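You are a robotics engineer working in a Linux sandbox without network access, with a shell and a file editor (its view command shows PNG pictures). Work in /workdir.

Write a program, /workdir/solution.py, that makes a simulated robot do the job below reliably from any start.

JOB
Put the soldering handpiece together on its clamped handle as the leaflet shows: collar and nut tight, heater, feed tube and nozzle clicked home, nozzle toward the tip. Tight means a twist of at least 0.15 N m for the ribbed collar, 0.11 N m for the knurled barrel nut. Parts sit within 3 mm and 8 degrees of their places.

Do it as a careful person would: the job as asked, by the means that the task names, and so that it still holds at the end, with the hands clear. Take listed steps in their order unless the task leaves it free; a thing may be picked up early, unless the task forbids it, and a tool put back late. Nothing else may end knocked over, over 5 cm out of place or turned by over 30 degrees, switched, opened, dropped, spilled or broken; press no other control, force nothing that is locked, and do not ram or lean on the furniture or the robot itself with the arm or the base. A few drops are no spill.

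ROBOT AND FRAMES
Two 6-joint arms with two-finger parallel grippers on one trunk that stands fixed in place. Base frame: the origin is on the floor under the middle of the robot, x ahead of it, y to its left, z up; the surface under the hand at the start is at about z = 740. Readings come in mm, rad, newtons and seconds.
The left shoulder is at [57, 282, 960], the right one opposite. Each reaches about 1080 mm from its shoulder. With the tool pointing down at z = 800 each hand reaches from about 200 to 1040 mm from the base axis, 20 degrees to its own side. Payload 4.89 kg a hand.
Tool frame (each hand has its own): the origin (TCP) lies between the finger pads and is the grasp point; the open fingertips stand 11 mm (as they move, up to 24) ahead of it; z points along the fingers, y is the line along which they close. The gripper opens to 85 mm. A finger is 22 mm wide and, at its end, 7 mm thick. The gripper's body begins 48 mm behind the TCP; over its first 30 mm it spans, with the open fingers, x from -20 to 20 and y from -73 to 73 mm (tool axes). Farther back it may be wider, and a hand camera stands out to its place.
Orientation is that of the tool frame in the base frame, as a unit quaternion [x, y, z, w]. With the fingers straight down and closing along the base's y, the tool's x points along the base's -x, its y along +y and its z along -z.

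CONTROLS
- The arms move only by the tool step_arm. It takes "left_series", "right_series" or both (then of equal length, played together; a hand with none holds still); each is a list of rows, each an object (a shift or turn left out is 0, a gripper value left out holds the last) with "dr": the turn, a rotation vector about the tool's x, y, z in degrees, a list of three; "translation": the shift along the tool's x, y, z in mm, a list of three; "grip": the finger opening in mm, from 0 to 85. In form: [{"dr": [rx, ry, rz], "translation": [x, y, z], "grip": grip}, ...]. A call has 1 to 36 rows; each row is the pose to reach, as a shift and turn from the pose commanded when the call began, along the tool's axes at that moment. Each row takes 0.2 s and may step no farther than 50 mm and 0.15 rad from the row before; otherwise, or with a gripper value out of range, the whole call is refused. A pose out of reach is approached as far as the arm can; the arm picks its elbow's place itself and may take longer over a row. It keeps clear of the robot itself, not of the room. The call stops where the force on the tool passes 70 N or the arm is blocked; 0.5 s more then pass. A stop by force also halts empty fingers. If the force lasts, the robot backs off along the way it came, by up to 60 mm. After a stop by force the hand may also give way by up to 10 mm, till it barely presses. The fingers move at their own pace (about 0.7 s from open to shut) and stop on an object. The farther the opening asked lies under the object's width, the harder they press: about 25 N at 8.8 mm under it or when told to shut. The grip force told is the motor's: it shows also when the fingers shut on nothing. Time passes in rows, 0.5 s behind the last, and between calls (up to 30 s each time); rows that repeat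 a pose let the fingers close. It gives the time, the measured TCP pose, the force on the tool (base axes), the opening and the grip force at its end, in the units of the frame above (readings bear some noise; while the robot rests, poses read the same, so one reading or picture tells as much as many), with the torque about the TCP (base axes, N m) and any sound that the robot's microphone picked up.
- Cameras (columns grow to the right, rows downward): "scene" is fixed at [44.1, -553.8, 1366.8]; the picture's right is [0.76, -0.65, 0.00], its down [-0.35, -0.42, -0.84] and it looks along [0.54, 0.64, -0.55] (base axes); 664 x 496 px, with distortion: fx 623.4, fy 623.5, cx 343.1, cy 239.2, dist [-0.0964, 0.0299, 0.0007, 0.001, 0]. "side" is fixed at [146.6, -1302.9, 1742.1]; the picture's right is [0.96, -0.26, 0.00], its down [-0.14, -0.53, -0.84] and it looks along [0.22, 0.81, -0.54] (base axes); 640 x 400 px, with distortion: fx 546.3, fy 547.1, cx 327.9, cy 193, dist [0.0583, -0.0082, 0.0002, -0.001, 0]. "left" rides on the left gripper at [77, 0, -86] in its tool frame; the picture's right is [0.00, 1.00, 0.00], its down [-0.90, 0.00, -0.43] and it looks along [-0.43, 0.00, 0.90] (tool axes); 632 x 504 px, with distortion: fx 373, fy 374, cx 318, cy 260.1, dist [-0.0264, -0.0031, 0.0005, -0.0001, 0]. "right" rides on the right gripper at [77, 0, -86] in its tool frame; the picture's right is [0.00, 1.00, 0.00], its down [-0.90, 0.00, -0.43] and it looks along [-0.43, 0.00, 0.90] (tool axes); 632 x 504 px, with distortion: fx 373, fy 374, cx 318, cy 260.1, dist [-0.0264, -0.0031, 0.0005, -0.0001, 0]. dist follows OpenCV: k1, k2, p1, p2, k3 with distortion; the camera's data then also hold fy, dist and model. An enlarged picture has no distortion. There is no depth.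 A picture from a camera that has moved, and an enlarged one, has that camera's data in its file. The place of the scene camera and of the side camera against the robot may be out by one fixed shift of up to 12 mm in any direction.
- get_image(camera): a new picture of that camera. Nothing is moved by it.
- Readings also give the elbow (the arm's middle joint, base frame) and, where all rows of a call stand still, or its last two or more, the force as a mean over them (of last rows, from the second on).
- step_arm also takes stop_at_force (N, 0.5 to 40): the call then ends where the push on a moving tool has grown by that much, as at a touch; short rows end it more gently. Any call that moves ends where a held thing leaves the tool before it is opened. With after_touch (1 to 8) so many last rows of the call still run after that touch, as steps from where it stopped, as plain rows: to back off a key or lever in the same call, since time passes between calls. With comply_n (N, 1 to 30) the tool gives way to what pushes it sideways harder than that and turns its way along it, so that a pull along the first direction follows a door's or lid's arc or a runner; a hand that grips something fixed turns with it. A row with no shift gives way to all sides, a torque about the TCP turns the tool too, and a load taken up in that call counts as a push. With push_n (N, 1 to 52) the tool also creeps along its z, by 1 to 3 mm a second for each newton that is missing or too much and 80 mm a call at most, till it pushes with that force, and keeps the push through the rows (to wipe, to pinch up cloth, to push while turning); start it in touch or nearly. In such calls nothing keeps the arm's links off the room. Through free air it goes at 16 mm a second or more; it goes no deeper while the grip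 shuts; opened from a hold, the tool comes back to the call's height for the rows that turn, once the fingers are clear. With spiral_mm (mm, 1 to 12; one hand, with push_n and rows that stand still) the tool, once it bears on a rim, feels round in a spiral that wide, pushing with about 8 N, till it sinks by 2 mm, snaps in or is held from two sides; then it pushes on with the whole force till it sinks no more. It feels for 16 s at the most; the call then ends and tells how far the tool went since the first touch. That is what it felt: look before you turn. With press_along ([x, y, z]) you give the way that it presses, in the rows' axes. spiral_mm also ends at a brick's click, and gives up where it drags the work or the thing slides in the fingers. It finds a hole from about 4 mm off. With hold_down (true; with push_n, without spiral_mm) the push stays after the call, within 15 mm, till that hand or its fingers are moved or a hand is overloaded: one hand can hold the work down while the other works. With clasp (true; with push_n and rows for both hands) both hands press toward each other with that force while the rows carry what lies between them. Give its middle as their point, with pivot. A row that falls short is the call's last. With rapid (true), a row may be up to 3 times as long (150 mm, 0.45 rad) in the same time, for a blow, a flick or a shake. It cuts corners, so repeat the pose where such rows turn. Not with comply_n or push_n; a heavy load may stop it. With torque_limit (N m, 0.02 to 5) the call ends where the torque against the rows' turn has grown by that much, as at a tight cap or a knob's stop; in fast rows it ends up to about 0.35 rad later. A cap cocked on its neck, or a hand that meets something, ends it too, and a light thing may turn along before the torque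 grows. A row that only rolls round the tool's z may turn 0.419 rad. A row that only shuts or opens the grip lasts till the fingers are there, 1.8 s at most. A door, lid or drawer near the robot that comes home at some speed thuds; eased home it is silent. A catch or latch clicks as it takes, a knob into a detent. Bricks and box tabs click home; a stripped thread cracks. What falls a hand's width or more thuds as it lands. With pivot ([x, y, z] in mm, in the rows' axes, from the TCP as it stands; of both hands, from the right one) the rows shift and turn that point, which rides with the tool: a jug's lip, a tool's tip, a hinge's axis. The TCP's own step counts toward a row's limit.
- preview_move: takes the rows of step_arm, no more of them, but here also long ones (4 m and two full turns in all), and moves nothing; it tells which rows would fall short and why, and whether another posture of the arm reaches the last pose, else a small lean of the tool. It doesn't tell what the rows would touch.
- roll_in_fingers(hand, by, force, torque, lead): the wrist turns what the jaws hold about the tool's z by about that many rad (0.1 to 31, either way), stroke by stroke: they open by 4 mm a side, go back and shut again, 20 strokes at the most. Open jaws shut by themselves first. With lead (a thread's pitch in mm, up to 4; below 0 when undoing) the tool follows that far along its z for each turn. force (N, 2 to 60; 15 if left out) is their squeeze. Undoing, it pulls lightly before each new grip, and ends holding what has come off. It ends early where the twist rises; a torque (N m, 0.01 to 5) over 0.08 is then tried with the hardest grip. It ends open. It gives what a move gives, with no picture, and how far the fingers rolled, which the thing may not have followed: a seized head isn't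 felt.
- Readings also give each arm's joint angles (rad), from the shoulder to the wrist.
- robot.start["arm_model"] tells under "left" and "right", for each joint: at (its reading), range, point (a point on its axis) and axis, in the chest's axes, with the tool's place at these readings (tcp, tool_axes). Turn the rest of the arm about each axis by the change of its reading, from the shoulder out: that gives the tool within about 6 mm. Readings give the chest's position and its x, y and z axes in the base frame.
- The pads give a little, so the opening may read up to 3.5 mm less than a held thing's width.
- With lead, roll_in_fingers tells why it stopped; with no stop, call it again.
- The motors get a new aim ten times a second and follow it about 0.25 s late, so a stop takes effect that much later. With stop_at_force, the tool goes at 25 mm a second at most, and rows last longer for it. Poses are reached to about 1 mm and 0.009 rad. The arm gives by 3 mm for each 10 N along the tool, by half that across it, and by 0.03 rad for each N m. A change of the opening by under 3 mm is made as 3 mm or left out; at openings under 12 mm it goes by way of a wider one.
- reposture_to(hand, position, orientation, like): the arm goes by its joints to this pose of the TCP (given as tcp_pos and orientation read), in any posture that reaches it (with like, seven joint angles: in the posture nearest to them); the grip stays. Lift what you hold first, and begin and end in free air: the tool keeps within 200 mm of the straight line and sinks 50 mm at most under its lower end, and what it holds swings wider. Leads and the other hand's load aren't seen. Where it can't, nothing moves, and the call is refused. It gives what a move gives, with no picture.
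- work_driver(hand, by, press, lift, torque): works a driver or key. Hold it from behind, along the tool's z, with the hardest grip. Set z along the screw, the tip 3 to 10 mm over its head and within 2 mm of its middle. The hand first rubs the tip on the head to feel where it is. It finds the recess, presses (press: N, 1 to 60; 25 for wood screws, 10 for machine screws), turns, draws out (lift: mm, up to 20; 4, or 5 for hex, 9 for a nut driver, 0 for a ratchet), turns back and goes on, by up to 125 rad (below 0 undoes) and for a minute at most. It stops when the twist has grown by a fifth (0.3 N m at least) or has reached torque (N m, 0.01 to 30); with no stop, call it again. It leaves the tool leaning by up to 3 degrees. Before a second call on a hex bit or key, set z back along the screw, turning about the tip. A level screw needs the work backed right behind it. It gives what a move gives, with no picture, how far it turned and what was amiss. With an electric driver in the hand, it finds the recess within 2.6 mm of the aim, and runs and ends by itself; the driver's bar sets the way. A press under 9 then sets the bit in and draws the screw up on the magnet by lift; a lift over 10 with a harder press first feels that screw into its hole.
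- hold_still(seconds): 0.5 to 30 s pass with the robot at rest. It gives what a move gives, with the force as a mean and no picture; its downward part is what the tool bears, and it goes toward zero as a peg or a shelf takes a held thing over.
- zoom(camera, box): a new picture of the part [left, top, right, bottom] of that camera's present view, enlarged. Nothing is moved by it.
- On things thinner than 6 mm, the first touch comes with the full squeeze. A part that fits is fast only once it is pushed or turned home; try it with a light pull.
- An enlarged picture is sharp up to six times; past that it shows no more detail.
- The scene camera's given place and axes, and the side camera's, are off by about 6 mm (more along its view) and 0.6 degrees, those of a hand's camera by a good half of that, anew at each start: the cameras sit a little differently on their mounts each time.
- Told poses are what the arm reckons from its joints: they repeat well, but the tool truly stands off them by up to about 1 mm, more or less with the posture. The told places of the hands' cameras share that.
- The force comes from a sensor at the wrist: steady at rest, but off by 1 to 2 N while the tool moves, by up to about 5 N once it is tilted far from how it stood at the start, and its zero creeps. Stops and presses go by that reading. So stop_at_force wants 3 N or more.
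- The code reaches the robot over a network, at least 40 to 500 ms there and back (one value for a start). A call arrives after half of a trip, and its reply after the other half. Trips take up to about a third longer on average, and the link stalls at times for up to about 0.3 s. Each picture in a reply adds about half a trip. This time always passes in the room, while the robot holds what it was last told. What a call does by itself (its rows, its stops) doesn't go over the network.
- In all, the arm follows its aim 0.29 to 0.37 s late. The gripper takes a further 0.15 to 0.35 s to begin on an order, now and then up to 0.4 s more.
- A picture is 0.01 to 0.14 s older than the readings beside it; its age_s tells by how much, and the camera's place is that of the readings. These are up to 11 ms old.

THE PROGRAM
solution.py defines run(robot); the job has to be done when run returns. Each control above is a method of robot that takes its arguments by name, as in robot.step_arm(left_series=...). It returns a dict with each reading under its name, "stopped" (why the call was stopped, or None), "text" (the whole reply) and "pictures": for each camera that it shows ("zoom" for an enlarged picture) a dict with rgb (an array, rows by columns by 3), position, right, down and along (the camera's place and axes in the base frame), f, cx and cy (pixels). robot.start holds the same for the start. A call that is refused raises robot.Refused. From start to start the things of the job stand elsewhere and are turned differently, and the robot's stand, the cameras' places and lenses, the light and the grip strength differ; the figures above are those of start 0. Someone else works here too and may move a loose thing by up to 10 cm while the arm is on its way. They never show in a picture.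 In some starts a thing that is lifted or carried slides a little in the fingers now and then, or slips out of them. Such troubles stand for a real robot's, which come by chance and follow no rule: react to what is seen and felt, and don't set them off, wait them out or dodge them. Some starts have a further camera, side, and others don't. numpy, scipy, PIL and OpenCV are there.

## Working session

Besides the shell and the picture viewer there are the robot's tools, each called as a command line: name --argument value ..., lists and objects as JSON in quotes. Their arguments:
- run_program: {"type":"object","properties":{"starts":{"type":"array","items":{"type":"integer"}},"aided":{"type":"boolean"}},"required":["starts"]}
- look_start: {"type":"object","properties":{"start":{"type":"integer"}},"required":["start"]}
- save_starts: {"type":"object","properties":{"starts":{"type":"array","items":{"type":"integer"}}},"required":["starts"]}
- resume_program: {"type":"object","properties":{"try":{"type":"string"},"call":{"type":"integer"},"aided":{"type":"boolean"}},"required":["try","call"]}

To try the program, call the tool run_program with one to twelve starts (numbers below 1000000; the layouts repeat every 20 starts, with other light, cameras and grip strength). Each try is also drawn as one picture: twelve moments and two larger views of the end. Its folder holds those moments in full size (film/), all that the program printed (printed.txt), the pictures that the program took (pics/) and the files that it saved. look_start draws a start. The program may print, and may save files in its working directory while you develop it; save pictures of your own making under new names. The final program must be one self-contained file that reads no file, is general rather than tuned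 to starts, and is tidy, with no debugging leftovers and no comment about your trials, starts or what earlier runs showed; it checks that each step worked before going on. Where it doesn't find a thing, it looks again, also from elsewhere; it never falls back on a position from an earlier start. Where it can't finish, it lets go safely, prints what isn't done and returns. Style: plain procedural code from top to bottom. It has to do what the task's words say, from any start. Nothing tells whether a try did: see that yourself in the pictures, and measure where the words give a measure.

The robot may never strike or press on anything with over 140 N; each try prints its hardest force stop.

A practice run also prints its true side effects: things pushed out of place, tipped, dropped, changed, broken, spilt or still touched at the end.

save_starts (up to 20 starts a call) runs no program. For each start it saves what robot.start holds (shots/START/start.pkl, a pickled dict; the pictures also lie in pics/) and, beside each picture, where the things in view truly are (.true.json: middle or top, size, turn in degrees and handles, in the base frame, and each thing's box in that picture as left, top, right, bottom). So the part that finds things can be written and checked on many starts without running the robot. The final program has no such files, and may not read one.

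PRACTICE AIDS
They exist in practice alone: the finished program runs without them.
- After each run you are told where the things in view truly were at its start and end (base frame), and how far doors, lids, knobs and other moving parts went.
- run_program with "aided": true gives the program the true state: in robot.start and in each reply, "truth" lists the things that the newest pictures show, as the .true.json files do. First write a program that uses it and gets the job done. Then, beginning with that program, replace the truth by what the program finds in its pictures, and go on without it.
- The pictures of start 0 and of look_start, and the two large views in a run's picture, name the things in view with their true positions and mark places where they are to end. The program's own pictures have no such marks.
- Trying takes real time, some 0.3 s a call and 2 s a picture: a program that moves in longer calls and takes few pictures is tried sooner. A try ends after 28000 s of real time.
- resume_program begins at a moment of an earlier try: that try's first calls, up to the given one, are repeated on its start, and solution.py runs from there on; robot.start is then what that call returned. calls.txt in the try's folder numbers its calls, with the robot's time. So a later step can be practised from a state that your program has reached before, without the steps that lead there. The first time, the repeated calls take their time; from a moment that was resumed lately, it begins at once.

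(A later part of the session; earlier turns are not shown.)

```bash
cd /workdir && cat src/30_vision.py src/40_motion.py
```

```text
# ---------------------------------------------------------------- pictures and edge fitting

def prepare(raw):
    """A reply's picture as a pinhole view with its told camera frame."""
    rgb = np.ascontiguousarray(raw['rgb'], dtype=np.uint8)
    f, centre = float(raw['f']), np.array([raw['cx'], raw['cy']], float)
    if raw.get('dist') is not None:
        K = np.array([[f, 0, centre[0]], [0, raw.get('fy', f), centre[1]], [0, 0, 1]])
        square = K.copy()
        square[1, 1] = f
        rgb = cv2.undistort(rgb, K, np.array(raw['dist'], float), None, square)
    axes = Rotation.from_matrix(np.array([raw['right'], raw['down'], raw['along']], float).T).as_matrix()
    tone = cv2.GaussianBlur(np.sqrt(rgb.astype(np.float32) + 6) * 16, (0, 0), 0.9)
    return {'rgb': rgb, 'tone': tone, 'f': f, 'centre': centre, 'told': frame(raw['position'], axes)}


def pixels(view, points):
    """Pixel places of points given in the camera's frame."""
    return view['centre'] + view['f'] * points[..., :2] / np.maximum(points[..., 2:], 1.0)


def edge_pixels(view, edges, T):
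    a = pixels(view, apply(T, edges[:, :3]))
    t = pixels(view, apply(T, edges[:, :3] + 0.05 * edges[:, 3:])) - a
    t /= np.linalg.norm(t, axis=1, keepdims=True) + 1e-9
    return a, np.stack([-t[:, 1], t[:, 0]], 1)


def in_picture(view, uv, border=3):
    rows, cols = view['rgb'].shape[:2]
    return np.all((uv > border) & (uv < (cols - 1 - border, rows - 1 - border)), axis=-1)


def sample(image, uv):
    uv = np.asarray(uv, np.float32)
    return cv2.remap(image, uv[..., 0], uv[..., 1], cv2.INTER_LINEAR, borderMode=cv2.BORDER_REPLICATE)


def edge_field(view, shrink=1):
    """Two maps that give, per pixel, how clear an edge is and which way it runs."""
    if ('field', shrink) not in view:
        tone = view['tone']
        if shrink > 1:
            rows, cols = (n // shrink * shrink for n in tone.shape[:2])
            tone = cv2.resize(tone[:rows, :cols], (cols // shrink, rows // shrink), interpolation=cv2.INTER_AREA)
        gx, gy = (cv2.Sobel(tone, cv2.CV_32F, *d, scale=0.125) for d in ((1, 0), (0, 1)))
        xx, yy, xy = (gx * gx).sum(2), (gy * gy).sum(2), (gx * gy).sum(2)
        total = xx + yy + max(2.0, 6 * float(np.percentile(xx + yy, 40))) * shrink
        view['field', shrink] = np.dstack([(xx - yy) / total, 2 * xy / total])
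    return view['field', shrink]


def doubled(normals):
    return np.stack([normals[:, 0] ** 2 - normals[:, 1] ** 2, 2 * normals[:, 0] * normals[:, 1]], 1)


def agreement(view, body, T, hiders=()):
    """How well the picture bears out a body's edges: about 0 for chance, 1 at best."""
    edges = outline(body, T, hiders)
    uv, normals = edge_pixels(view, edges, T)
    seen = in_picture(view, uv)
    if seen.sum() < 12:
        return 0.0
    return float((sample(edge_field(view), uv[None, seen])[0] * doubled(normals[seen])).sum(1).mean())


def slide(view, body, T, reach, hiders=(), shrink=2):
    """Slides a body's outline over the picture by up to reach mm; gives the best score and frame."""
    edges = outline(body, T, hiders)
    field = edge_field(view, shrink)
    if len(edges) < 12:
        return 0.0, T
    depth = apply(T, edges[:, :3])[:, 2].mean()
    n = int(reach * view['f'] / depth / shrink) + 1
    uv, normals = edge_pixels(view, edges, T)
    seen = in_picture(view, uv, -n * shrink)
    if seen.sum() < 12:
        return 0.0, T
    cells = np.round((uv[seen] + 0.5) / shrink - 0.5).astype(int)
    lo, hi = cells.min(0), cells.max(0)
    stencil = np.zeros((hi[1] - lo[1] + 1, hi[0] - lo[0] + 1, 2), np.float32)
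    np.add.at(stencil, (cells[:, 1] - lo[1], cells[:, 0] - lo[0]), doubled(normals[seen]) / seen.sum())
    window = cv2.warpAffine(field, np.float32([[1, 0, n - lo[0]], [0, 1, n - lo[1]]]),
                            (int(hi[0] - lo[0] + 1 + 2 * n), int(hi[1] - lo[1] + 1 + 2 * n)), flags=cv2.INTER_NEAREST)
    score = cv2.matchTemplate(window, stencil, cv2.TM_CCORR)
    row, col = np.unravel_index(score.argmax(), score.shape)
    step = shrink * depth / view['f']
    return float(score[row, col]), shift((col - n) * step, (row - n) * step) @ T


def match_edges(view, edges, T, reach):
    """For each model point the nearest clear edge along its normal, with a weight."""
    uv, normals = edge_pixels(view, edges, T)
    seen = in_picture(view, uv, reach + 2)
    edges, uv, normals = edges[seen], uv[seen], normals[seen]
    if not len(edges):
        return edges, uv, normals, np.zeros(0)
    offsets = np.arange(-reach - 1, reach + 1.01, 0.5)
    line = uv[:, None] + offsets[None, :, None] * normals[:, None]
    along = normals[:, None, ::-1] * (1.5, -1.5)
    tone = sum(sample(view['tone'], line + k * along) for k in (-1, 0, 1)) / 3
    slope = np.linalg.norm(tone[:, 2:] - tone[:, :-2], axis=2)
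    mid = slope[:, 1:-1]
    peak = (mid >= slope[:, :-2]) & (mid > slope[:, 2:])
    merit = peak * mid / (mid + 4.0) * np.exp(-0.5 * (offsets[2:-2] / (0.7 * reach)) ** 2)
    k, i = merit.argmax(1), np.arange(len(edges))
    before, top, after = slope[i, k], slope[i, k + 1], slope[i, k + 2]
    found = offsets[2:-2][k] + 0.25 * (before - after) / np.minimum(before - 2 * top + after, -1e-6)
    good = merit[i, k] > 0
    return edges[good], (uv + found[:, None] * normals)[good], normals[good], (top ** 2 / (top ** 2 + 9.0))[good]


def fit(sights, x, spread, prior=None, reaches=(6, 4, 2.5, 2)):
    """Fits the numbers x so that bodies' edges fall on the pictures' edges.

    A sight is (view, body, x -> the body's frame in the camera's, hiders); spread
    tells how far each number is expected to lie from its prior, by default where it begins."""
    x = np.array(x, float)
    first, spread = np.array(x if prior is None else prior), np.array(spread, float)
    for reach in reaches:
        models = [outline(body, place(x), hiders) for _, body, place, hiders in sights]
        for _ in range(2):
            H, g = np.diag(1 / spread ** 2), (x - first) / spread ** 2
            for (view, _, place, _), model in zip(sights, models):
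                T = place(x)
                edges, target, normals, weight = match_edges(view, model, T, reach)
                if len(edges) < 4:
                    continue
                uv = pixels(view, apply(T, edges[:, :3]))
                miss = ((uv - target) * normals).sum(1)
                J = np.stack([((pixels(view, apply(place(x + d), edges[:, :3])) - uv) * normals).sum(1) / 1e-3
                              for d in np.eye(len(x)) * 1e-3], 1)
                weight = weight / (1 + (miss / (0.35 * reach)) ** 2) / 4.0
                H += J.T @ (J * weight[:, None])
                g += J.T @ (miss * weight)
            x -= np.linalg.solve(H, g)
    return x


def locate(sights, x, spread, reach):
    """Slides each sight's body into place, then fits x to them all; gives x and each sight's agreement."""
    x, spread, marks = np.array(x, float), np.array(spread, float), []
    for view, body, place, hiders in sights:
        T = place(x)
        edges = outline(body, T, hiders)
        edges = edges[in_picture(view, pixels(view, apply(T, edges[:, :3])))]
        score, found = slide(view, body, T, reach, hiders)
        if len(edges) and score > 0.2:
            middle = edges[:, :3].mean(0)
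            marks.append((place, middle, apply(found, middle)))

    def misses(y):
        seen = [(apply(place(y), middle), found) for place, middle, found in marks]
        return np.concatenate([(y - x) / spread] + [(p[:2] - q[:2] * p[2] / q[2]) / 0.3 for p, q in seen])

    y = fit(sights, least_squares(misses, x, loss='soft_l1', f_scale=3).x, spread, prior=x)
    return y, [agreement(view, body, place(y), hiders) for view, body, place, hiders in sights]


# ---------------------------------------------------------------- moving and looking

HANDS = ('left', 'right')
job = {}


class Trouble(Exception):
    """A step that did not work out."""


def other(hand):
    return 'left' if hand == 'right' else 'right'


def act(control, **arguments):
    reply = getattr(job['robot'], control)(**arguments)
    if 'left_tcp_pos' in reply:
        job['read'] = reply
    trace(control, arguments, reply)  #D
    return reply


def tool(hand):
    return frame(job['read'][hand + '_tcp_pos'], Rotation.from_quat(job['read'][hand + '_orientation']).as_matrix())


def opening(hand):
    return job['read'][hand + '_gripper_width']


def stance(p, yaw, pitch=0.0):
    """A tool frame; its camera looks along yaw, and pitch lifts the fingers that way."""
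    return frame(p) @ turn('z', yaw) @ turn('y', -pitch) @ DOWN


def take_stock(robot):
    """Notes each arm's measures and each hand camera's lens and mount."""
    job.update(robot=robot, read=robot.start, aim={}, arm={}, lens={}, mount={}, trim={})
    chest = frame(robot.start['chest position'], np.array(robot.start['chest axes']).T)
    for hand in HANDS:
        model, picture = robot.start['arm_model'][hand], robot.start['pictures'][hand]
        point, across = apply(chest, model['point']), chest[:3, :3] @ model['axis'][1]
        flat = point - np.outer((point - point[0]) @ across, across)
        job['arm'][hand] = {'base': point[0], 'offset': (point[5] - point[0]) @ across,
                            'upper': np.linalg.norm(flat[3] - flat[1]), 'fore': np.linalg.norm(flat[4] - flat[3]),
                            'wrist': abs(np.subtract(model['point'][6], model['point'][5]) @ model['axis'][5]),
                            'hand': np.linalg.norm(np.subtract(model['tcp'], model['point'][5]))}
        job['aim'][hand] = tool(hand)
        job['mount'][hand] = inv(tool(hand)) @ prepare(picture)['told']
        job['trim'][hand] = np.eye(4)
        job['lens'][hand] = {'f': picture['f'], 'centre': np.array([picture['cx'], picture['cy']]),
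                             'size': np.array(picture['rgb'].shape[1::-1])}


def arm_heading(hand, T):
    """The direction of the upright plane in which the arm lies when its tool is at T."""
    arm = job['arm'][hand]
    wrist = (apply(T, (0, 0, -arm['hand'])) - arm['base'])[:2]
    return heading(wrist) - math.degrees(math.asin(np.clip(arm['offset'] / np.linalg.norm(wrist), -1, 1)))


def between(hand, A, B, pace):
    """Poses from A to B, turning the way that keeps the last joint within its range."""
    ends = []
    for T in (A, B):
        yaw, pitch, roll = Rotation.from_matrix((T @ DOWN)[:3, :3]).as_euler('ZYX', degrees=True)
        ahead = arm_heading(hand, T)
        ends.append(np.array([*T[:3, 3], ahead + wrap(yaw - ahead), pitch, roll]))
    way = ends[1] - ends[0]
    n = max(1, math.ceil(np.linalg.norm(way[:3]) / pace), math.ceil(np.linalg.norm(way[3:]) / 6.5))
    return [frame(e[:3], Rotation.from_euler('ZYX', e[3:], degrees=True).as_matrix()) @ DOWN
            for e in np.linspace(ends[0], ends[1], n + 1)[1:]]


def resume_aim(hand):
    """Takes up the arm's own pose as the one commanded, after a call that ended elsewhere."""
    now, aim = tool(hand), job['aim'][hand]
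    job['aim'][hand] = frame(now[:3, 3], aim[:3, :3]) if np.linalg.norm(rotvec(inv(aim) @ now)) < 0.8 else now


def play(hand, poses, grip=None, **options):
    """Sends poses as rows; gives the last reply."""
    for k in range(0, len(poses), 36):
        steps = [inv(job['aim'][hand]) @ T for T in poses[k:k + 36]]
        rows = [{'translation': D[:3, 3].tolist(), 'dr': rotvec(D).tolist()} for D in steps]
        if grip is not None:
            rows[0]['grip'] = float(np.clip(grip, 0, 85))
        reply = act('step_arm', **{hand + '_series': rows}, **options)
        job['aim'][hand] = poses[k:k + 36][-1]
        if reply['stopped']:
            resume_aim(hand)
            break
    return reply


def move(hand, *targets, grip=None, pace=35.0):
    """Moves through free air by way of the targets and makes sure that the tool arrives."""
    for _ in range(3):
        poses = [job['aim'][hand]]
        for T in targets:
            poses += between(hand, poses[-1], T, pace)
        reply = play(hand, poses[1:], grip)
        if reply['stopped']:
            raise Trouble(f'the {hand} arm was stopped: {reply["stopped"]}')
        miss = inv(targets[-1]) @ tool(hand)
        if np.linalg.norm(miss[:3, 3]) < 1.8 and np.linalg.norm(rotvec(miss)) < 1.0:
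            return
        resume_aim(hand)
        targets = targets[-1:]
    raise Trouble(f'the {hand} arm does not reach its aim')


def at_height(T, z):
    return shift(z=z - T[2, 3]) @ T


def travel(hand, T, grip=None, below=0.0):
    """Goes to T over the top of everything; below is how far a held part hangs under the fingers."""
    now = job['aim'][hand]
    z = job['table'] + 275 + below
    move(hand, at_height(now, max(z, now[2, 3])), at_height(T, max(z, T[2, 3])), T, grip=grip)


def feel(hand, way, force, pace=2.0):
    """Shifts the tool by way till it meets that force; tells whether it did."""
    start, way = job['aim'][hand], np.array(way, float)
    if not play(hand, between(hand, start, frame(way) @ start, pace), stop_at_force=force)['stopped']:
        return False
    job['aim'][hand] = frame(way * ((tool(hand) - start)[:3, 3] @ way) / (way @ way)) @ start
    return True


def set_fingers(hand, width):
    play(hand, [job['aim'][hand]], grip=width)
    return opening(hand)


def park(hand):
    side = 1 if hand == 'left' else -1
    T = stance((400, 330 * side, job['table'] + 350), 0)
    if np.linalg.norm(job['aim'][hand][:3, 3] - T[:3, 3]) > 10:
        travel(hand, T)


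def camera(hand, T=None):
    return (tool(hand) if T is None else T) @ job['mount'][hand] @ job['trim'][hand]


def look(hand, point=None, size=0.0):
    """A hand camera's view, or its part that is size mm high round a point."""
    if point is None:
        view = prepare(act('get_image', camera=hand)['pictures'][hand])
    else:
        lens, q = job['lens'][hand], apply(inv(camera(hand)), point)
        half = lens['size'] / 2 * np.clip(size * lens['f'] / max(q[2], 1) / lens['size'][1], 1 / 7, 1)
        middle = np.clip(pixels(lens, q), half, lens['size'] - half)
        box = [*(middle - half).tolist(), *(middle + half).tolist()]
        view = prepare(act('zoom', camera=hand, box=box)['pictures']['zoom'])
    view.update(hand=hand, eye=view['told'] @ job['trim'][hand], tool=view['told'] @ inv(job['mount'][hand]),
                fingers=gripper(round(opening(hand)))[:7])
    keep(view)  #D
    return view
```

```bash
cd /workdir && cat src/50_planning.py src/60_finding.py
```

```text
# ---------------------------------------------------------------- room to move, and grasps

MAP_CORNER, MAP_SIZE = np.array([200, -600]), np.array([900, 1200])
# Room kept round the gripper, extra opening of the fingers, and what it costs to make do with that.
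CLEARANCES = ((10, 14, 0.0), (5, 11, 0.4), (3, 8, 1.2), (2, 5, 3.0))
LINK_ROOM = 62


def cells(points):
    return tuple(np.clip(np.round(points[:, :2] - MAP_CORNER).astype(int), 0, MAP_SIZE - 1).T)


@functools.cache
def skin(name):
    return surface(HANDLE + CLAMP if name == 'handle' else BODIES[name], 0.8)


def middle(name):
    return np.array([0, 0, skin(name)[:, 2].max() / 2])


def relief(without=None):
    """Height maps of the bench, one cell to a mm, with everything grown sideways by each margin."""
    top = job['ground'].copy()
    for name, T in job['things'].items():
        if name != without:
            points = apply(T, skin(name))
            np.maximum.at(top, cells(points), points[:, 2])
    return {m: cv2.dilate(top, np.ones((2 * m + 1,) * 2, np.uint8)) for m in [c[0] for c in CLEARANCES] + [LINK_ROOM]}


def clearance(maps, T, width):
    """The cost and the finger opening for letting the gripper straight down to T, or None."""
    def clear(margin, extra, every):
        points = apply(T, gripper_skin(max(13, round(width + extra)))[::every])
        return np.all(points[:, 2] > maps[margin][cells(points)] + 1.2)

    for margin, extra, cost in CLEARANCES if clear(*CLEARANCES[-1][:2], 11) else ():
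        if clear(margin, extra, 11) and clear(margin, extra, 1):
            return cost, max(13, round(width + extra))
    return None


def links(hand, T):
    """Balls (x, y, z, radius) along the hand and arm with the tool at T, and what that posture costs; or None."""
    arm, z = job['arm'][hand], T[:3, 2]
    ahead = math.radians(arm_heading(hand, T))
    out, across = np.array([math.cos(ahead), math.sin(ahead), 0]), np.array([-math.sin(ahead), math.cos(ahead), 0])
    if abs(z @ across) > 0.9:
        return None
    pivot = np.cross(z, across) / np.linalg.norm(np.cross(z, across))
    wrist = apply(T, (0, 0, -arm['hand']))
    knuckle = wrist - arm['wrist'] * pivot
    end = knuckle - arm['offset'] * across
    span = np.linalg.norm(end - arm['base'])
    roll = abs(math.degrees(math.atan2(pivot @ T[:3, 1], -pivot @ T[:3, 0])))
    if roll > 160 or not 170 < span < arm['upper'] + arm['fore'] - 30 or (end - arm['base']) @ out < 60:
        return None
    rise = (math.asin((end - arm['base'])[2] / span)
            + math.acos((arm['upper'] ** 2 + span ** 2 - arm['fore'] ** 2) / (2 * arm['upper'] * span)))
    elbow = arm['base'] + arm['upper'] * (math.cos(rise) * out + (0, 0, math.sin(rise)))
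    points = np.vstack([apply(T, [(0, 0, 0), (0, 0, -50), (0, 0, -105), (77, 0, -95), (0, 0, -180)]),
                        wrist, knuckle, np.linspace(knuckle, end, 3)[1:], np.linspace(end, elbow, 6)[1:]])
    radii = [35, 70, 70, 35, 50] + [58] * (len(points) - 5)
    return np.column_stack([points, radii]), (roll / 130) ** 2 + max(0, span - 600) / 150


def posture(maps, hand, T, beside=None):
    """What it costs the arm to hold its tool at T, clear of the bench and of the other hand's pose; or None."""
    found = links(hand, T)
    if found is None or links(hand, at_height(T, max(T[2, 3], job['table'] + 330))) is None:
        return None
    balls, cost = found
    arm = balls[4:]
    if np.any(arm[:, 2] - arm[:, 3] < maps[LINK_ROOM][cells(arm)] + 10) or np.abs(arm[:, 1]).max() > 490:
        return None
    if arm[:, 0].max() > job['things']['handle'][0, 3] + 260:
        return None
    theirs = beside is not None and links(other(hand), beside)
    if theirs:
        apart = np.linalg.norm(balls[:, None, :3] - theirs[0][:, :3], axis=2) - balls[:, 3:] - theirs[0][:, 3]
        if apart.min() < 15:
            return None
    return cost


@functools.cache
def grasps(name, pitch):
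    """Ways to lay the pads on a part with the tool pitched so against its axis: (cost, the tool's frame in the part's)."""
    low, high, width = PARTS[name]['hold']
    tip, found = fingertip(width), []
    axis = np.outer(np.arange(low, high, 0.25), (0, 0, 1))
    pitched = stance((0, 0, (low + high) / 2), 0, pitch)
    for aside, depth in itertools.product((0, -3, 3, -6, 6), [*np.arange(-1, 4, 0.5), *np.arange(4, 20, 1.5)]):
        G = pitched @ shift(-aside, 0, depth - tip)
        q = apply(inv(G), axis)
        held = q[(np.abs(q[:, 0]) < 9.5) & (q[:, 2] < tip) & (q[:, 2] > tip - 30)]
        if len(held) >= 16:
            lowest = apply(G, [(-11, 0, tip), (11, 0, tip)])[:, 2].min()
            found.append(((max(0, min(12, high - low) - len(held) / 4) / 4) ** 2 + (held[:, 0].mean() / 10) ** 2
                          + ((tip - held[:, 2].mean() - 8) / 12) ** 2 + max(0, 3 - lowest) / 6, G))
    return sorted(found, key=lambda grasp: grasp[0])


def pinches(name, G):
    """Whether the shut gripper would touch the part anywhere but at the stretch that it is to hold."""
    p, slack = apply(inv(G), skin(name)[::5]), np.array([1.5, -0.4, 1.5])
    return any(np.all((p > s['span'][0] - slack) & (p < s['span'][1] + slack), axis=1).any()
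               for s in gripper(PARTS[name]['hold'][2]))


def slant(T):
    return 180 - lean(T)


def plan(name, at, goals, maps):
    """The best way to carry a part from at to one of the goals, or None."""
    low, high, width = PARTS[name]['hold']
    level = heading(at[2]) if abs(at[2, 2]) < 0.98 else 0.0
    holds, best = [], None
    for spin, pitch in itertools.product(np.arange(0, 360, 15) + level, [*range(-160, 170, 10), -25, -15, 15, 25]):
        start, turned = (at, turn('z', spin)) if PARTS[name].get('keyed') else (at @ turn('z', spin), np.eye(4))
        rough = turned @ stance((0, 0, (low + high) / 2), 0, pitch) @ shift(z=-18)
        if abs((start @ rough)[2, 1]) < 0.12 and slant(start @ rough) < 56 and grasps(name, pitch):
            holds.append(((slant(start @ rough) / 35) ** 2 + (pitch / 70) ** 2, start, turned, rough, pitch))
    ends = {}
    for (cost, start, turned, rough, pitch), hand in itertools.product(sorted(holds, key=lambda h: h[0]), HANDS):
        taking = posture(maps, hand, start @ rough)
        if taking is None or best and cost + taking > best['cost']:
            continue
        key = (hand, rough.tobytes())
        if key not in ends:
            costs = [(posture(maps, hand, g @ rough), g) for g in goals if slant(g @ rough) < 76]
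            ends[key] = sorted([c for c in costs if c[0] is not None], key=lambda c: c[0])[:6]
        for grip, G in grasps(name, pitch) if ends[key] else ():
            total, G = cost + taking + grip, turned @ G
            if best and total + ends[key][0][0] > best['cost'] - 0.25:
                break
            there = clearance(maps, start @ G, width)
            for setting, goal in ends[key] if there else ():
                here = clearance(maps, goal @ G, width)
                if here and not pinches(name, G):
                    way = dict(cost=total + setting + there[0] + here[0] / 8, hand=hand, start=start, grasp=G,
                               goal=goal, open_to_take=there[1], open_to_leave=here[1])
                    best = min(best or way, way, key=lambda w: w['cost'])
                    break
    return best


def plan_fitting(name, at, maps):
    seat = job['things']['handle'] @ PARTS[name]['seat'] @ shift(z=PARTS[name].get('thread', 0))
    spins = [0] if PARTS[name].get('keyed') else range(0, 360, 15)
    return plan(name, at, [seat @ turn('z', spin) for spin in spins], maps)


def lying(name, tilt):
    """A part's frame when it rests with that tilt on a top at height 0, its middle over the origin."""
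    T = turn('y', tilt) @ frame(-middle(name))
    return shift(z=-apply(T, skin(name))[:, 2].min()) @ T


def plan_staging(name, at, maps):
    """A way to set a part down on a free patch of the mat so that it can be fitted from there, or None."""
    room = cv2.distanceTransform((maps[2] < job['table'] + 1).astype(np.uint8), cv2.DIST_L2, 5)
    grid = np.stack(np.indices(MAP_SIZE), -1) + MAP_CORNER
    away = np.linalg.norm(grid - job['things']['handle'][:2, 3] + (150, 0), axis=-1)
    spot = grid[np.unravel_index((np.minimum(room, 75) - 0.12 * away).argmax(), MAP_SIZE)]
    pose = lying(name, 90) if at[2, 2] < -0.9 else frame(R=at[:3, :3]) @ frame(-middle(name))
    if not PARTS[name].get('keyed') and abs(at[2, 2]) < 0.9:
        pose = lying(name, lean(at))
    pose = shift(z=job['table'] - apply(pose, skin(name))[:, 2].min()) @ pose
    goals = [shift(*spot) @ turn('z', yaw) @ pose for yaw in range(0, 360, 45)]
    onward = [(plan_fitting(name, goal, maps), goal) for goal in goals]
    onward = sorted([(way['cost'], k, goal) for k, (way, goal) in enumerate(onward) if way])
    flips = [np.eye(4)] if PARTS[name].get('keyed') else [np.eye(4), turn('z', 180)]
    for n in (2, 4, 8):
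        way = plan(name, at, [goal @ flip for _, _, goal in onward[:n] for flip in flips], maps)
        if way:
            return way
    return None


# ---------------------------------------------------------------- finding things

def facing(hand, point):
    return heading(point - job['arm'][hand]['base'])


def viewpoint(hand, point, azimuth, elevation, distance, off_centre=0.0):
    """The tool's pose from which its camera sees a point from that way and distance."""
    T = stance((0, 0, 0), azimuth, 64.6 - elevation - off_centre)
    sight = apply(turn('z', azimuth) @ turn('y', elevation), (distance, 0, 0))
    return frame(point - sight - camera(hand, T)[:3, 3]) @ T


def in_view(view, without=()):
    """The fingers and the known things, as what may hide something in a view."""
    into = inv(view['eye'])
    return [(view['fingers'], into @ view['tool'])] + [
        (BODIES[name], into @ T) for name, T in job['things'].items()
        if name not in without and in_picture(view, pixels(view, apply(into @ T, skin(name)[::200])), -30).any()]


def calibrate(hand):
    """Looks at the handle from several sides to learn where it stands and how the camera truly sits."""
    H = job['things']['handle']
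    neck, ahead = apply(H, (0, 0, NECK_TOP - 10)), facing(hand, H[:3, 3])
    poses = [stance(neck + (0, 0, 50), ahead + yaw, pitch) for yaw, pitch in ((-85, 0), (0, -25), (85, 0), (0, 0))]
    travel(hand, poses[0], grip=85)
    marks = []
    for T in poses + [viewpoint(hand, neck, ahead, 25, 190)]:
        move(hand, T)
        for body, spot, size, points in ((HANDLE, (0, 0, 120), 65, [(0, 0, 125)]),
                                         (CLAMP, (0, 0, 15), 160, [(0, -45, 10), (0, 45, 10)])):
            if body is HANDLE or T is poses[1]:
                view = look(hand, apply(H, spot), size)
                at = inv(view['eye']) @ H @ frame(spot)
                sight = (view, body, lambda x: at @ nudge(x) @ inv(frame(spot)), in_view(view, ['handle'] if body is HANDLE else []))
                x, (score,) = locate([sight], np.zeros(6), (3, 3, 3, 0.3, 0.3, 0.3 if body is HANDLE else 3), 14)
                show_sights('cal', [sight], x); print('cal', score, x)  #D
                marks += [(view['told'], p, apply(sight[2](x), p)) for p in points if score > 0.3]
    if len(marks) < 4:
        raise Trouble('the handle is not seen clearly')

    def placed(x):
        return H @ nudge([*x[6:9], 0, 0, x[9]])

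    def misses(x):
        seen = [(apply(inv(told @ nudge(x[:6])) @ placed(x), p), q) for told, p, q in marks]
        return np.concatenate([x / (2, 2, 2, 0.3, 0.3, 0.3, 10, 10, 3, 3)]
                              + [[*(p[:2] - q[:2] * p[2] / q[2]) / 0.3, (p[2] - q[2]) / 3] for p, q in seen])

    x = least_squares(misses, np.zeros(10), loss='soft_l1', f_scale=2).x
    print('calibrated', hand, x, placed(x)[:3, 3], heading(placed(x)[:3, 0]), misses(x)[10:])  #D
    job['trim'][hand] = nudge(x[:6])
    return placed(x)
```

```bash
cd /workdir && cat src/70_handling.py; cat tmp/x2.py; echo ------; cat tmp/x3.py; echo -----; cat dev.py build.py mkres.py log.sh dm.py
```

```text
# ---------------------------------------------------------------- taking and fitting parts

def resting(T, x):
    """A frame moved over the table and turned about the vertical."""
    return frame(T[:3, 3] + (x[0], x[1], 0)) @ turn('z', x[2]) @ frame(R=T[:3, :3])


def confirm(name, hand, reach):
    """Looks again at a loose part; gives how far it was from where it was thought, or None if it is gone."""
    at = job['things'][name]
    view = look(hand, apply(at, middle(name)), max(55, 2.4 * middle(name)[2]))
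    sight = (view, BODIES[name], lambda x: inv(view['eye']) @ resting(at, x), in_view(view, [name]))
    symmetric = not PARTS[name].get('keyed') and abs(at[2, 2]) > 0.98
    x, (score,) = locate([sight], np.zeros(3), (6, 6, 0.01 if symmetric else 5), reach)
    show_sights('pick', [sight], x); print('confirm', name, score, x)  #D
    if score < 0.35:
        return None
    job['things'][name] = resting(at, x)
    return math.hypot(x[0], x[1])


def take(name, way):
    """Picks a part up; gives its frame in the tool's."""
    hand, width = way['hand'], PARTS[name]['hold'][2]
    park(other(hand))
    at = job['things'][name] = way['start']
    rise = apply(at, skin(name))[:, 2].max() + 12 - apply(at @ way['grasp'], gripper_skin(13))[:, 2].min()
    travel(hand, shift(z=rise) @ at @ way['grasp'], grip=way['open_to_take'])
    if confirm(name, hand, 10) is None:
        raise Trouble(f'the {name} is not where it was')
    at = job['things'][name]
    move(hand, shift(z=rise) @ at @ way['grasp'])
    if feel(hand, (0, 0, -rise), 6, pace=5):
        raise Trouble(f'the fingers met something beside the {name}')
    held = inv(tool(hand)) @ at
    if not width - 4 < set_fingers(hand, 0) < width + 2:
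        raise Trouble(f'the fingers missed the {name}')
    job['held'] = (name, hand)
    del job['things'][name]
    move(hand, shift(z=20) @ job['aim'][hand], pace=8)
    return shift(y=-apply(held, (0, 0, np.mean(PARTS[name]['hold'][:2])))[1]) @ held


def watch(hand, point, worker, maps):
    """Brings the other hand's camera to where it sees a point from the side of the working tool."""
    ahead, theirs = facing(hand, point), heading(point - camera(other(hand), worker)[:3, 3])
    choices = []
    for azimuth in ahead + np.arange(-50, 51, 10):
        T = viewpoint(hand, point, azimuth, 18, 270)
        cost = posture(maps, hand, T, worker)
        if cost is not None and clearance(maps, T, 71):
            apart = abs(wrap(2 * (azimuth - theirs))) / 2
            choices.append((cost + ((apart - 55) / 15) ** 2 + ((azimuth - ahead) / 40) ** 2, T))
    if not choices:
        raise Trouble('there is no room to look from the side')
    T = min(choices, key=lambda c: c[0])[1]
    back = frame(-90 * T[:3, 2]) @ T
    move(hand, at_height(back, job['aim'][hand][2, 3]), back, T, grip=85)


def gauge(name, hand, held, onto, mouth, reach):
    """Measures the held part and the one that takes it in both cameras; gives their frames."""
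    guide = job['things'][onto] @ frame(mouth)
    spot = guide[:3, 3] + (0, 0, 4)
    own, side = look(hand, spot, 55), look(other(hand), spot, 60)
    part = own['tool'] @ held
    sights = []
    for view, share in ((own, 0), (side, 1)):
        into = inv(view['eye'])
        fingers = [(own['fingers'], into @ own['tool'])]
        sights += [(view, BODIES[name], lambda x, into=into, share=share: into @ frame(share * x[12:]) @ part @ nudge(x[:6]),
                    fingers + in_view(view)),
                   (view, BODIES[onto], lambda x, into=into, share=share:
                    into @ frame(share * x[12:]) @ guide @ nudge(x[6:12]) @ inv(frame(mouth)),
                    fingers + [(BODIES[name], into @ part)] + in_view(view, [onto]))]
    spin = [3 if PARTS.get(n, {}).get('keyed') else 0.01 for n in (name, onto)]
    x, scores = locate(sights, np.zeros(15), (2, 2, 2, 2, 2, spin[0], 1.5, 1.5, 1, 0.5, 0.5, spin[1], 1.5, 1.5, 1.5), reach)
    show_sights('gauge', sights, x); print('gauge', name, np.array(scores), x)  #D
    return part @ nudge(x[:6]), guide @ nudge(x[6:12]), own['tool'], scores


def align(name, hand, held, goal, onto, mouth, within):
    """Brings the held part in line just over a mouth; gives its frame in the tool's."""
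    tries = 0
    for k in range(6):
        part, guide, seen_tool, scores = gauge(name, hand, held, onto, mouth, 6 if k == 0 else 2.5)
        held = inv(seen_tool) @ part
        wanted = frame(guide[:3, 3] + (0, 0, 4), goal[:3, :3])
        if not PARTS[name].get('keyed'):
            wanted = wanted @ turn('z', rotvec(inv(wanted) @ part)[2])
        off, askew = (part - wanted)[:3, 3], rotvec(inv(wanted) @ part)
        print('align', name, 'off', off, 'askew', askew)  #D
        if math.hypot(*off[:2]) < within + 0.05 * k and np.abs(askew[:2]).max() < 0.7 and abs(askew[2]) < 1.5:
            break
        tries = 1 if math.hypot(*off[:2]) > 1.4 or np.abs(askew).max() > 2 else tries + 1
        error = inv(part) @ wanted
        aim = part @ nudge(np.r_[error[:3, 3], rotvec(error)] / tries) @ inv(part) @ job['aim'][hand]
        move(hand, shift(1.5, 1.5, 2) @ aim, aim)
    return held


def height_over_seat(name, T):
    return T[2, 3] - (job['things']['handle'] @ PARTS[name]['seat'])[2, 3]


def examine(name, hand, expected):
    """Looks at a part on the handle; gives its frame there, measured against the handle, and the agreement."""
    H = job['things']['handle']
    top = apply(expected, 2 * middle(name))
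    view = look(hand, (top + apply(H, (0, 0, 100))) / 2, top[2] - H[2, 3] - 75)
    into, hiders = inv(view['eye']), in_view(view, [name, 'handle'])
    base = (view, HANDLE, lambda x: into @ frame(x) @ H, hiders + [(BODIES[name], into @ expected)])
    x, _ = locate([base], np.zeros(3), (1.5, 1.5, 1.5), 4)
    trued = into @ frame(x)
    sight = (view, BODIES[name], lambda y: trued @ expected @ nudge(y), in_view(dict(view, eye=inv(trued)), [name]))
    y, (score,) = locate([sight], np.zeros(6), (0.4, 0.4, 6, 1, 1, 3 if PARTS[name].get('keyed') else 0.01), 8)
    show('exam', view, [(HANDLE, base[2](x), base[3]), (BODIES[name], sight[2](y), sight[3])]); print('examine', name, score, x, y)  #D
    return expected @ nudge(y), score


TRUE = {'heater': 'ceramic heater', 'bracket': 'feed bracket', 'collar': 'ribbed collar', 'spacer': 'brass spacer', 'tip': 'soldering tip',
        'barrel': 'steel barrel', 'nut': 'knurled barrel nut', 'tube': 'feed tube', 'nozzle': 'bent nozzle'}

def aided_start(robot):
    take_stock(robot)
    truth = {t['name']: t for t in robot.start['truth']}
    job['table'] = 740.0
    job['ground'] = np.full(MAP_SIZE, 740, np.float32)
    c = truth['ceramic heater']['centre']
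    job['things'] = {'handle': shift(c[0] - 50 + 2, c[1] - 210 - 2, 741)}
    Hs = []
    for hand in HANDS:
        park(other(hand))
        Hs.append(calibrate(hand))
        job['things']['handle'] = Hs[-1]
    H = job['things']['handle'] = frame((Hs[0][:3, 3] + Hs[1][:3, 3]) / 2, Hs[1][:3, :3])
    job['table'] = H[2, 3]
    for n, tn in TRUE.items():
        t = truth[tn]
        T = frame(t['centre']) @ turn('z', t['yaw'] if n == 'bracket' else 0) @ frame(-middle(n))
        if n == 'bracket': T = T @ shift(-11.5)
        if n == 'nozzle': T = shift(t['centre'][0] + 9, t['centre'][1], 748) @ turn('z', 180)
        if n == 'collar': T = frame(t['centre']) @ turn('z', 34) @ turn('y', 110) @ shift(z=-16)
        else: T[2, 3] = t['foot_top_z'][0] + H[2, 3] - 740
        job['things'][n] = T
    snap('calibrated')

def lower(name, way, held, maps):
    hand, H = way['hand'], job['things']['handle']
    for k, (onto, mouth, within) in enumerate(PARTS[name]['mouths']):
        spot = apply(job['things'][onto], mouth) + (0, 0, 5)
        hover = frame(spot, way['goal'][:3, :3]) @ inv(held)
        if k == 0:
            travel(hand, shift(z=4) @ hover, below=45)
        else:
            feel(hand, (0, 0, hover[2, 3] - job['aim'][hand][2, 3]), 4, 4)
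        watch(other(hand), spot, hover, maps)
        held = align(name, hand, held, way['goal'], onto, mouth, within)
    snap('aligned_' + name)
    r = feel(hand, (0, 0, -12), 4, 1)
    if not r:
        r = feel(hand, (0, 0, -height_over_seat(name, tool(hand) @ held) - 4), 4, 2)
    print('depth', name, r, height_over_seat(name, tool(hand) @ held))
    return held

def do(name):
    H = job['things']['handle']
    maps = relief(name)
    seat = H @ PARTS[name]['seat'] @ shift(z=PARTS[name].get('thread', 0))
    t = time.process_time()
    way = plan_fitting(name, job['things'][name], maps)
    if not way:
        way = plan_staging(name, job['things'][name], maps)
        hand = way['hand']
        held = take(name, way)
        travel(hand, shift(z=8) @ way['goal'] @ inv(held), below=20)
        feel(hand, (0, 0, -11), 3, 1)
        job['things'][name] = way['goal']
        set_fingers(hand, way['open_to_leave'])
        move(hand, shift(z=40) @ job['aim'][hand])
        confirm(name, hand, 10)
        snap('staged')
        way = plan_fitting(name, job['things'][name], maps)
    print(name, way['hand'], way['cost'], 'slant', slant(way['start'] @ way['grasp']), slant(way['goal'] @ way['grasp']), inv(way['grasp'])[:3, 3], way['open_to_take'], way['open_to_leave'], time.process_time() - t)
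    hand = way['hand']
    held = take(name, way)
    held = lower(name, way, held, maps)
    if PARTS[name].get('clicks'):
        feel(hand, (0, 0, -12), 25, 0.5)
        print('depth', height_over_seat(name, tool(hand) @ held))
    expected = at_height(way['goal'], (tool(hand) @ held)[2, 3])
    set_fingers(hand, way['open_to_leave'])
    move(hand, at_height(job['aim'][hand], H[2, 3] + 275))
    T, score = examine(name, other(hand), expected)
    print('over seat', name, height_over_seat(name, T))
    job['things'][name] = at_height(seat, T[2, 3])
    snap('placed_' + name)
    return hand

def run(robot):
    aided_start(robot)
    for name in ('heater', 'bracket', 'collar'):
        hand = do(name)
    H = job['things']['handle']
    T = stance(apply(H, (0, 0, 128 + fingertip(25))), facing(hand, H[:3, 3]))
    travel(hand, shift(z=50) @ T, grip=36)
    feel(hand, (0, 0, -50), 5, 4)
    snap('toscrew')
    for k in range(4):
        r = act('roll_in_fingers', hand=hand, by=12.56, torque=0.2, lead=0.5)
        print(r['text'])
        resume_aim(hand)
        P, score = examine('collar', other(hand), job['things']['collar'])
        print('over seat', height_over_seat('collar', P))
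        job['things']['collar'] = at_height(job['things']['collar'], P[2, 3])
        move(hand, T)
------


TRUE = {'heater': 'ceramic heater', 'bracket': 'feed bracket', 'collar': 'ribbed collar', 'spacer': 'brass spacer', 'tip': 'soldering tip',
        'barrel': 'steel barrel', 'nut': 'knurled barrel nut', 'tube': 'feed tube', 'nozzle': 'bent nozzle'}

def aided_start(robot):
    take_stock(robot)
    truth = {t['name']: t for t in robot.start['truth']}
    job['table'] = 740.0
    job['ground'] = np.full(MAP_SIZE, 740, np.float32)
    c = truth['ceramic heater']['centre']
    job['things'] = {'handle': shift(c[0] - 50 + 2, c[1] - 210 - 2, 741)}
    Hs = []
    for hand in HANDS:
        park(other(hand))
        Hs.append(calibrate(hand))
        job['things']['handle'] = Hs[-1]
    H = job['things']['handle'] = frame((Hs[0][:3, 3] + Hs[1][:3, 3]) / 2, Hs[1][:3, :3])
    job['table'] = H[2, 3]
    for n, tn in TRUE.items():
        t = truth[tn]
        T = frame(t['centre']) @ turn('z', t['yaw'] if n == 'bracket' else 0) @ frame(-middle(n))
        if n == 'bracket': T = T @ shift(-11.5)
        if n == 'nozzle': T = shift(t['centre'][0] + 9, t['centre'][1], 748) @ turn('z', 180)
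        if n == 'collar': T = frame(t['centre']) @ turn('z', 34) @ turn('y', 110) @ shift(z=-16)
        else: T[2, 3] = t['foot_top_z'][0] + H[2, 3] - 740
        job['things'][n] = T
    snap('calibrated')

def lower(name, way, held, maps):
    hand, H = way['hand'], job['things']['handle']
    for k, (onto, mouth, within) in enumerate(PARTS[name]['mouths']):
        spot = apply(job['things'][onto], mouth) + (0, 0, 5)
        hover = frame(spot, way['goal'][:3, :3]) @ inv(held)
        if k == 0:
            travel(hand, shift(z=4) @ hover, below=45)
        else:
            feel(hand, (0, 0, hover[2, 3] - job['aim'][hand][2, 3]), 4, 4)
        watch(other(hand), spot, hover, maps)
        held = align(name, hand, held, way['goal'], onto, mouth, within)
    snap('aligned_' + name)
    r = feel(hand, (0, 0, -12), 4, 1)
    if not r:
        r = feel(hand, (0, 0, -height_over_seat(name, tool(hand) @ held) - 4), 4, 2)
    print('depth', name, r, height_over_seat(name, tool(hand) @ held))
    return held

def do(name):
    H = job['things']['handle']
    maps = relief(name)
    seat = H @ PARTS[name]['seat'] @ shift(z=PARTS[name].get('thread', 0))
    t = time.process_time()
    way = plan_fitting(name, job['things'][name], maps)
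    if not way:
        way = plan_staging(name, job['things'][name], maps)
        hand = way['hand']
        held = take(name, way)
        travel(hand, shift(z=8) @ way['goal'] @ inv(held), below=20)
        feel(hand, (0, 0, -11), 3, 1)
        job['things'][name] = way['goal']
        set_fingers(hand, way['open_to_leave'])
        move(hand, shift(z=40) @ job['aim'][hand])
        confirm(name, hand, 10)
        snap('staged')
        way = plan_fitting(name, job['things'][name], maps)
    print(name, way['hand'], way['cost'], 'slant', slant(way['start'] @ way['grasp']), slant(way['goal'] @ way['grasp']), inv(way['grasp'])[:3, 3], way['open_to_take'], way['open_to_leave'], time.process_time() - t)
    hand = way['hand']
    held = take(name, way)
    held = lower(name, way, held, maps)
    if PARTS[name].get('clicks'):
        feel(hand, (0, 0, -12), 25, 0.5)
        print('depth', height_over_seat(name, tool(hand) @ held))
    expected = at_height(way['goal'], (tool(hand) @ held)[2, 3])
    set_fingers(hand, way['open_to_leave'])
    move(hand, at_height(job['aim'][hand], H[2, 3] + 275))
    T, score = examine(name, other(hand), expected)
    print('over seat', name, height_over_seat(name, T))
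    job['things'][name] = at_height(seat, T[2, 3])
    snap('placed_' + name)
    return hand


def screw(name, hand, low, torque):
    H = job['things']['handle']
    T = stance(apply(H, (0, 0, low + fingertip(24))), facing(hand, H[:3, 3]))
    travel(hand, shift(z=40) @ T, grip=36)
    feel(hand, (0, 0, -40), 5, 4)
    snap('toscrew')
    for k in range(4):
        r = act('roll_in_fingers', hand=hand, by=12.56, torque=torque, lead=0.1)
        resume_aim(hand)
        move(hand, T)
        if 'fingers rolled: 0.0' in r['text']: break
    print([k for k in r if not k.startswith(('left', 'right'))], r['stopped'])
    move(hand, at_height(job['aim'][hand], H[2, 3] + 275))
    P, score = examine(name, other(hand), job['things'][name])
    print('over seat', height_over_seat(name, P))
    job['things'][name] = at_height(job['things'][name], P[2, 3])
    snap('screwed')

def run(robot):
    resume(robot)
    job['aim'] = {h: tool(h) for h in HANDS}
    job['things']['collar'] = job['things']['handle'] @ PARTS['collar']['seat']
    for name in ('spacer', 'tip', 'barrel', 'nut'):
        hand = do(name)
    screw('nut', hand, job['things']['tip'][2, 3] - job['table'] + 57 - 70, 0.165)
    for name in ('tube', 'nozzle'):
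        hand = do(name)
    park('left'); park('right')
-----
import glob,pickle,json,os
for f in sorted(glob.glob('/workdir/src/[0-8]*.py')): exec(compile(open(f).read(),f,'exec'))
np.set_printoptions(precision=2,suppress=True,linewidth=150)
def load(path):
    if os.path.exists(path+'.pkl'): d=pickle.load(open(path+'.pkl','rb'))
    else: d=json.load(open(path+'.json'))
    d['rgb']=cv2.imread(path+'.png')[...,::-1]
    return prepare(d)
def draw(view,items,gamma=.7,up=1):
    im=(255*(view['rgb'][...,::-1]/255.)**gamma).astype(np.uint8).copy()
    if up!=1: im=cv2.resize(im,None,fx=up,fy=up,interpolation=cv2.INTER_CUBIC)
    for k,it in enumerate(items):
        body,T=it[:2]; hid=it[2] if len(it)>2 else ()
        e=outline(body,T,hid); uv,_=edge_pixels(view,e,T)
        for u in uv[in_picture(view,uv)]: cv2.circle(im,tuple(np.round(((u+.5)*up-.5)*16).astype(int)),13,[(0,0,255),(255,0,255),(0,255,255),(255,255,0)][k%4],-1,cv2.LINE_AA,4)
    return im
def sheet(ims,out='tmp/m.png',cols=3,scale=1,rot=True):
    ims=[cv2.resize(i[::-1,::-1] if rot else i,None,fx=scale,fy=scale,interpolation=cv2.INTER_AREA) for i in ims]
    while len(ims)%cols: ims.append(ims[0]*0)
    cv2.imwrite(out,np.vstack([np.hstack(ims[i:i+cols]) for i in range(0,len(ims),cols)]))
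def section(view,T,rmax,z0,z1,s=12,gamma=.6):
    "image on the plane through the body's axis that faces the camera, with mm ticks"
    e=inv(T)[:3,3]; a=math.atan2(e[1],e[0])+math.pi/2
    r,z=np.meshgrid(np.arange(-rmax,rmax,1/s),np.arange(z1,z0,-1/s))
    P=np.stack([r*math.cos(a),r*math.sin(a),z],-1)
    im=sample(view['rgb'],pixels(view,apply(T,P)))[...,::-1]
    im=(255*(im/255.)**gamma).astype(np.uint8).copy()
    for zz in range(int(z0)+1,int(z1)):
        y=int(round((z1-zz)*s)); cv2.line(im,(0,y),(14 if zz%5==0 else 6,y),(0,0,255),1)
        if zz%5==0: cv2.putText(im,str(zz),(15,y+4),0,.4,(0,0,255),1)
    return im
def restore(path):
    job.update(pickle.load(open(glob.glob(path)[0],'rb')))
    if 'ground' not in job: job['ground']=np.full(MAP_SIZE,job['table'],np.float32)
import glob,sys,re
final='final' in sys.argv
extra=[a for a in sys.argv[1:] if a.endswith('.py')]
files=sorted(glob.glob('/workdir/src/[0-8]*.py'))+(extra or sorted(glob.glob('/workdir/src/9*.py')))
out=''
for f in files:
    out+=open(f).read()
if final: out=''.join(l for l in out.splitlines(True) if not l.rstrip().endswith('#D'))
open('/workdir/solution.py','w').write(out)
compile(out,'solution.py','exec'); print(len(out.splitlines()),'lines')
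import sys,glob,base64,zlib
run,snap,body=sys.argv[1:4]
f=glob.glob(f'/workdir/runs/{run}*/s{snap}*.pkl')[0]
blob=base64.b64encode(zlib.compress(open(f,'rb').read(),9)).decode()
open('/workdir/tmp/_res.py','w').write(f'''

import base64, zlib
def resume(robot):
    job.update(pickle.loads(zlib.decompress(base64.b64decode("{blob}"))))
    job.update(robot=robot, read=job.get('read', robot.start))
    if 'left_tcp_pos' in robot.start: job['read'] = robot.start
    DBG['calls'] = {int(f.split('/')[-1][1:4])}
    if 'ground' not in job: job['ground'] = np.full(MAP_SIZE, job['table'], np.float32)
'''+open(body).read())
print(f)
#!/bin/bash
cat /workdir/runs/$1*/printed.txt | sed 's/: the force on the tool changed.*//; s/_series//; s/step_arm //' | cut -c1-${2:-220}
import sys,cv2,glob,numpy as np,argparse
a=argparse.ArgumentParser(); a.add_argument('dir'); a.add_argument('pats',nargs='*',default=['*']); a.add_argument('-c',type=int,default=4); a.add_argument('-s',type=float,default=.7); a.add_argument('-o',default='tmp/m.png'); a.add_argument('-k',type=int,default=0);a.add_argument('-m',type=int,default=24)
a=a.parse_args()
d=glob.glob(f'runs/{a.dir}*')[0] if not a.dir.startswith('runs') else a.dir
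fs=sorted({f for p in a.pats for f in glob.glob(f'{d}/d{p}.jpg')+glob.glob(f'{d}/pics/{p}_*.png')*(p[0].isdigit() and '*' not in p)},key=lambda f:f.split('/')[-1].lstrip('d'))[a.k:a.k+a.m]
ims=[]
for f in fs:
    im=cv2.imread(f)[::-1,::-1]
    if f.endswith('png'): im=(255*(im/255.)**.7).astype(np.uint8)
    im=cv2.resize(im,(int(632*a.s),int(504*a.s)),interpolation=cv2.INTER_AREA)
    cv2.putText(im,f.split('/')[-1][:-4],(5,18),0,0.55,(0,0,0),4);cv2.putText(im,f.split('/')[-1][:-4],(5,18),0,0.55,(0,255,255),1); ims.append(im)
while len(ims)%a.c: ims.append(ims[0]*0)
cv2.imwrite(a.o,np.vstack([np.hstack(ims[i:i+a.c]) for i in range(0,len(ims),a.c)])); print(len(fs))
```

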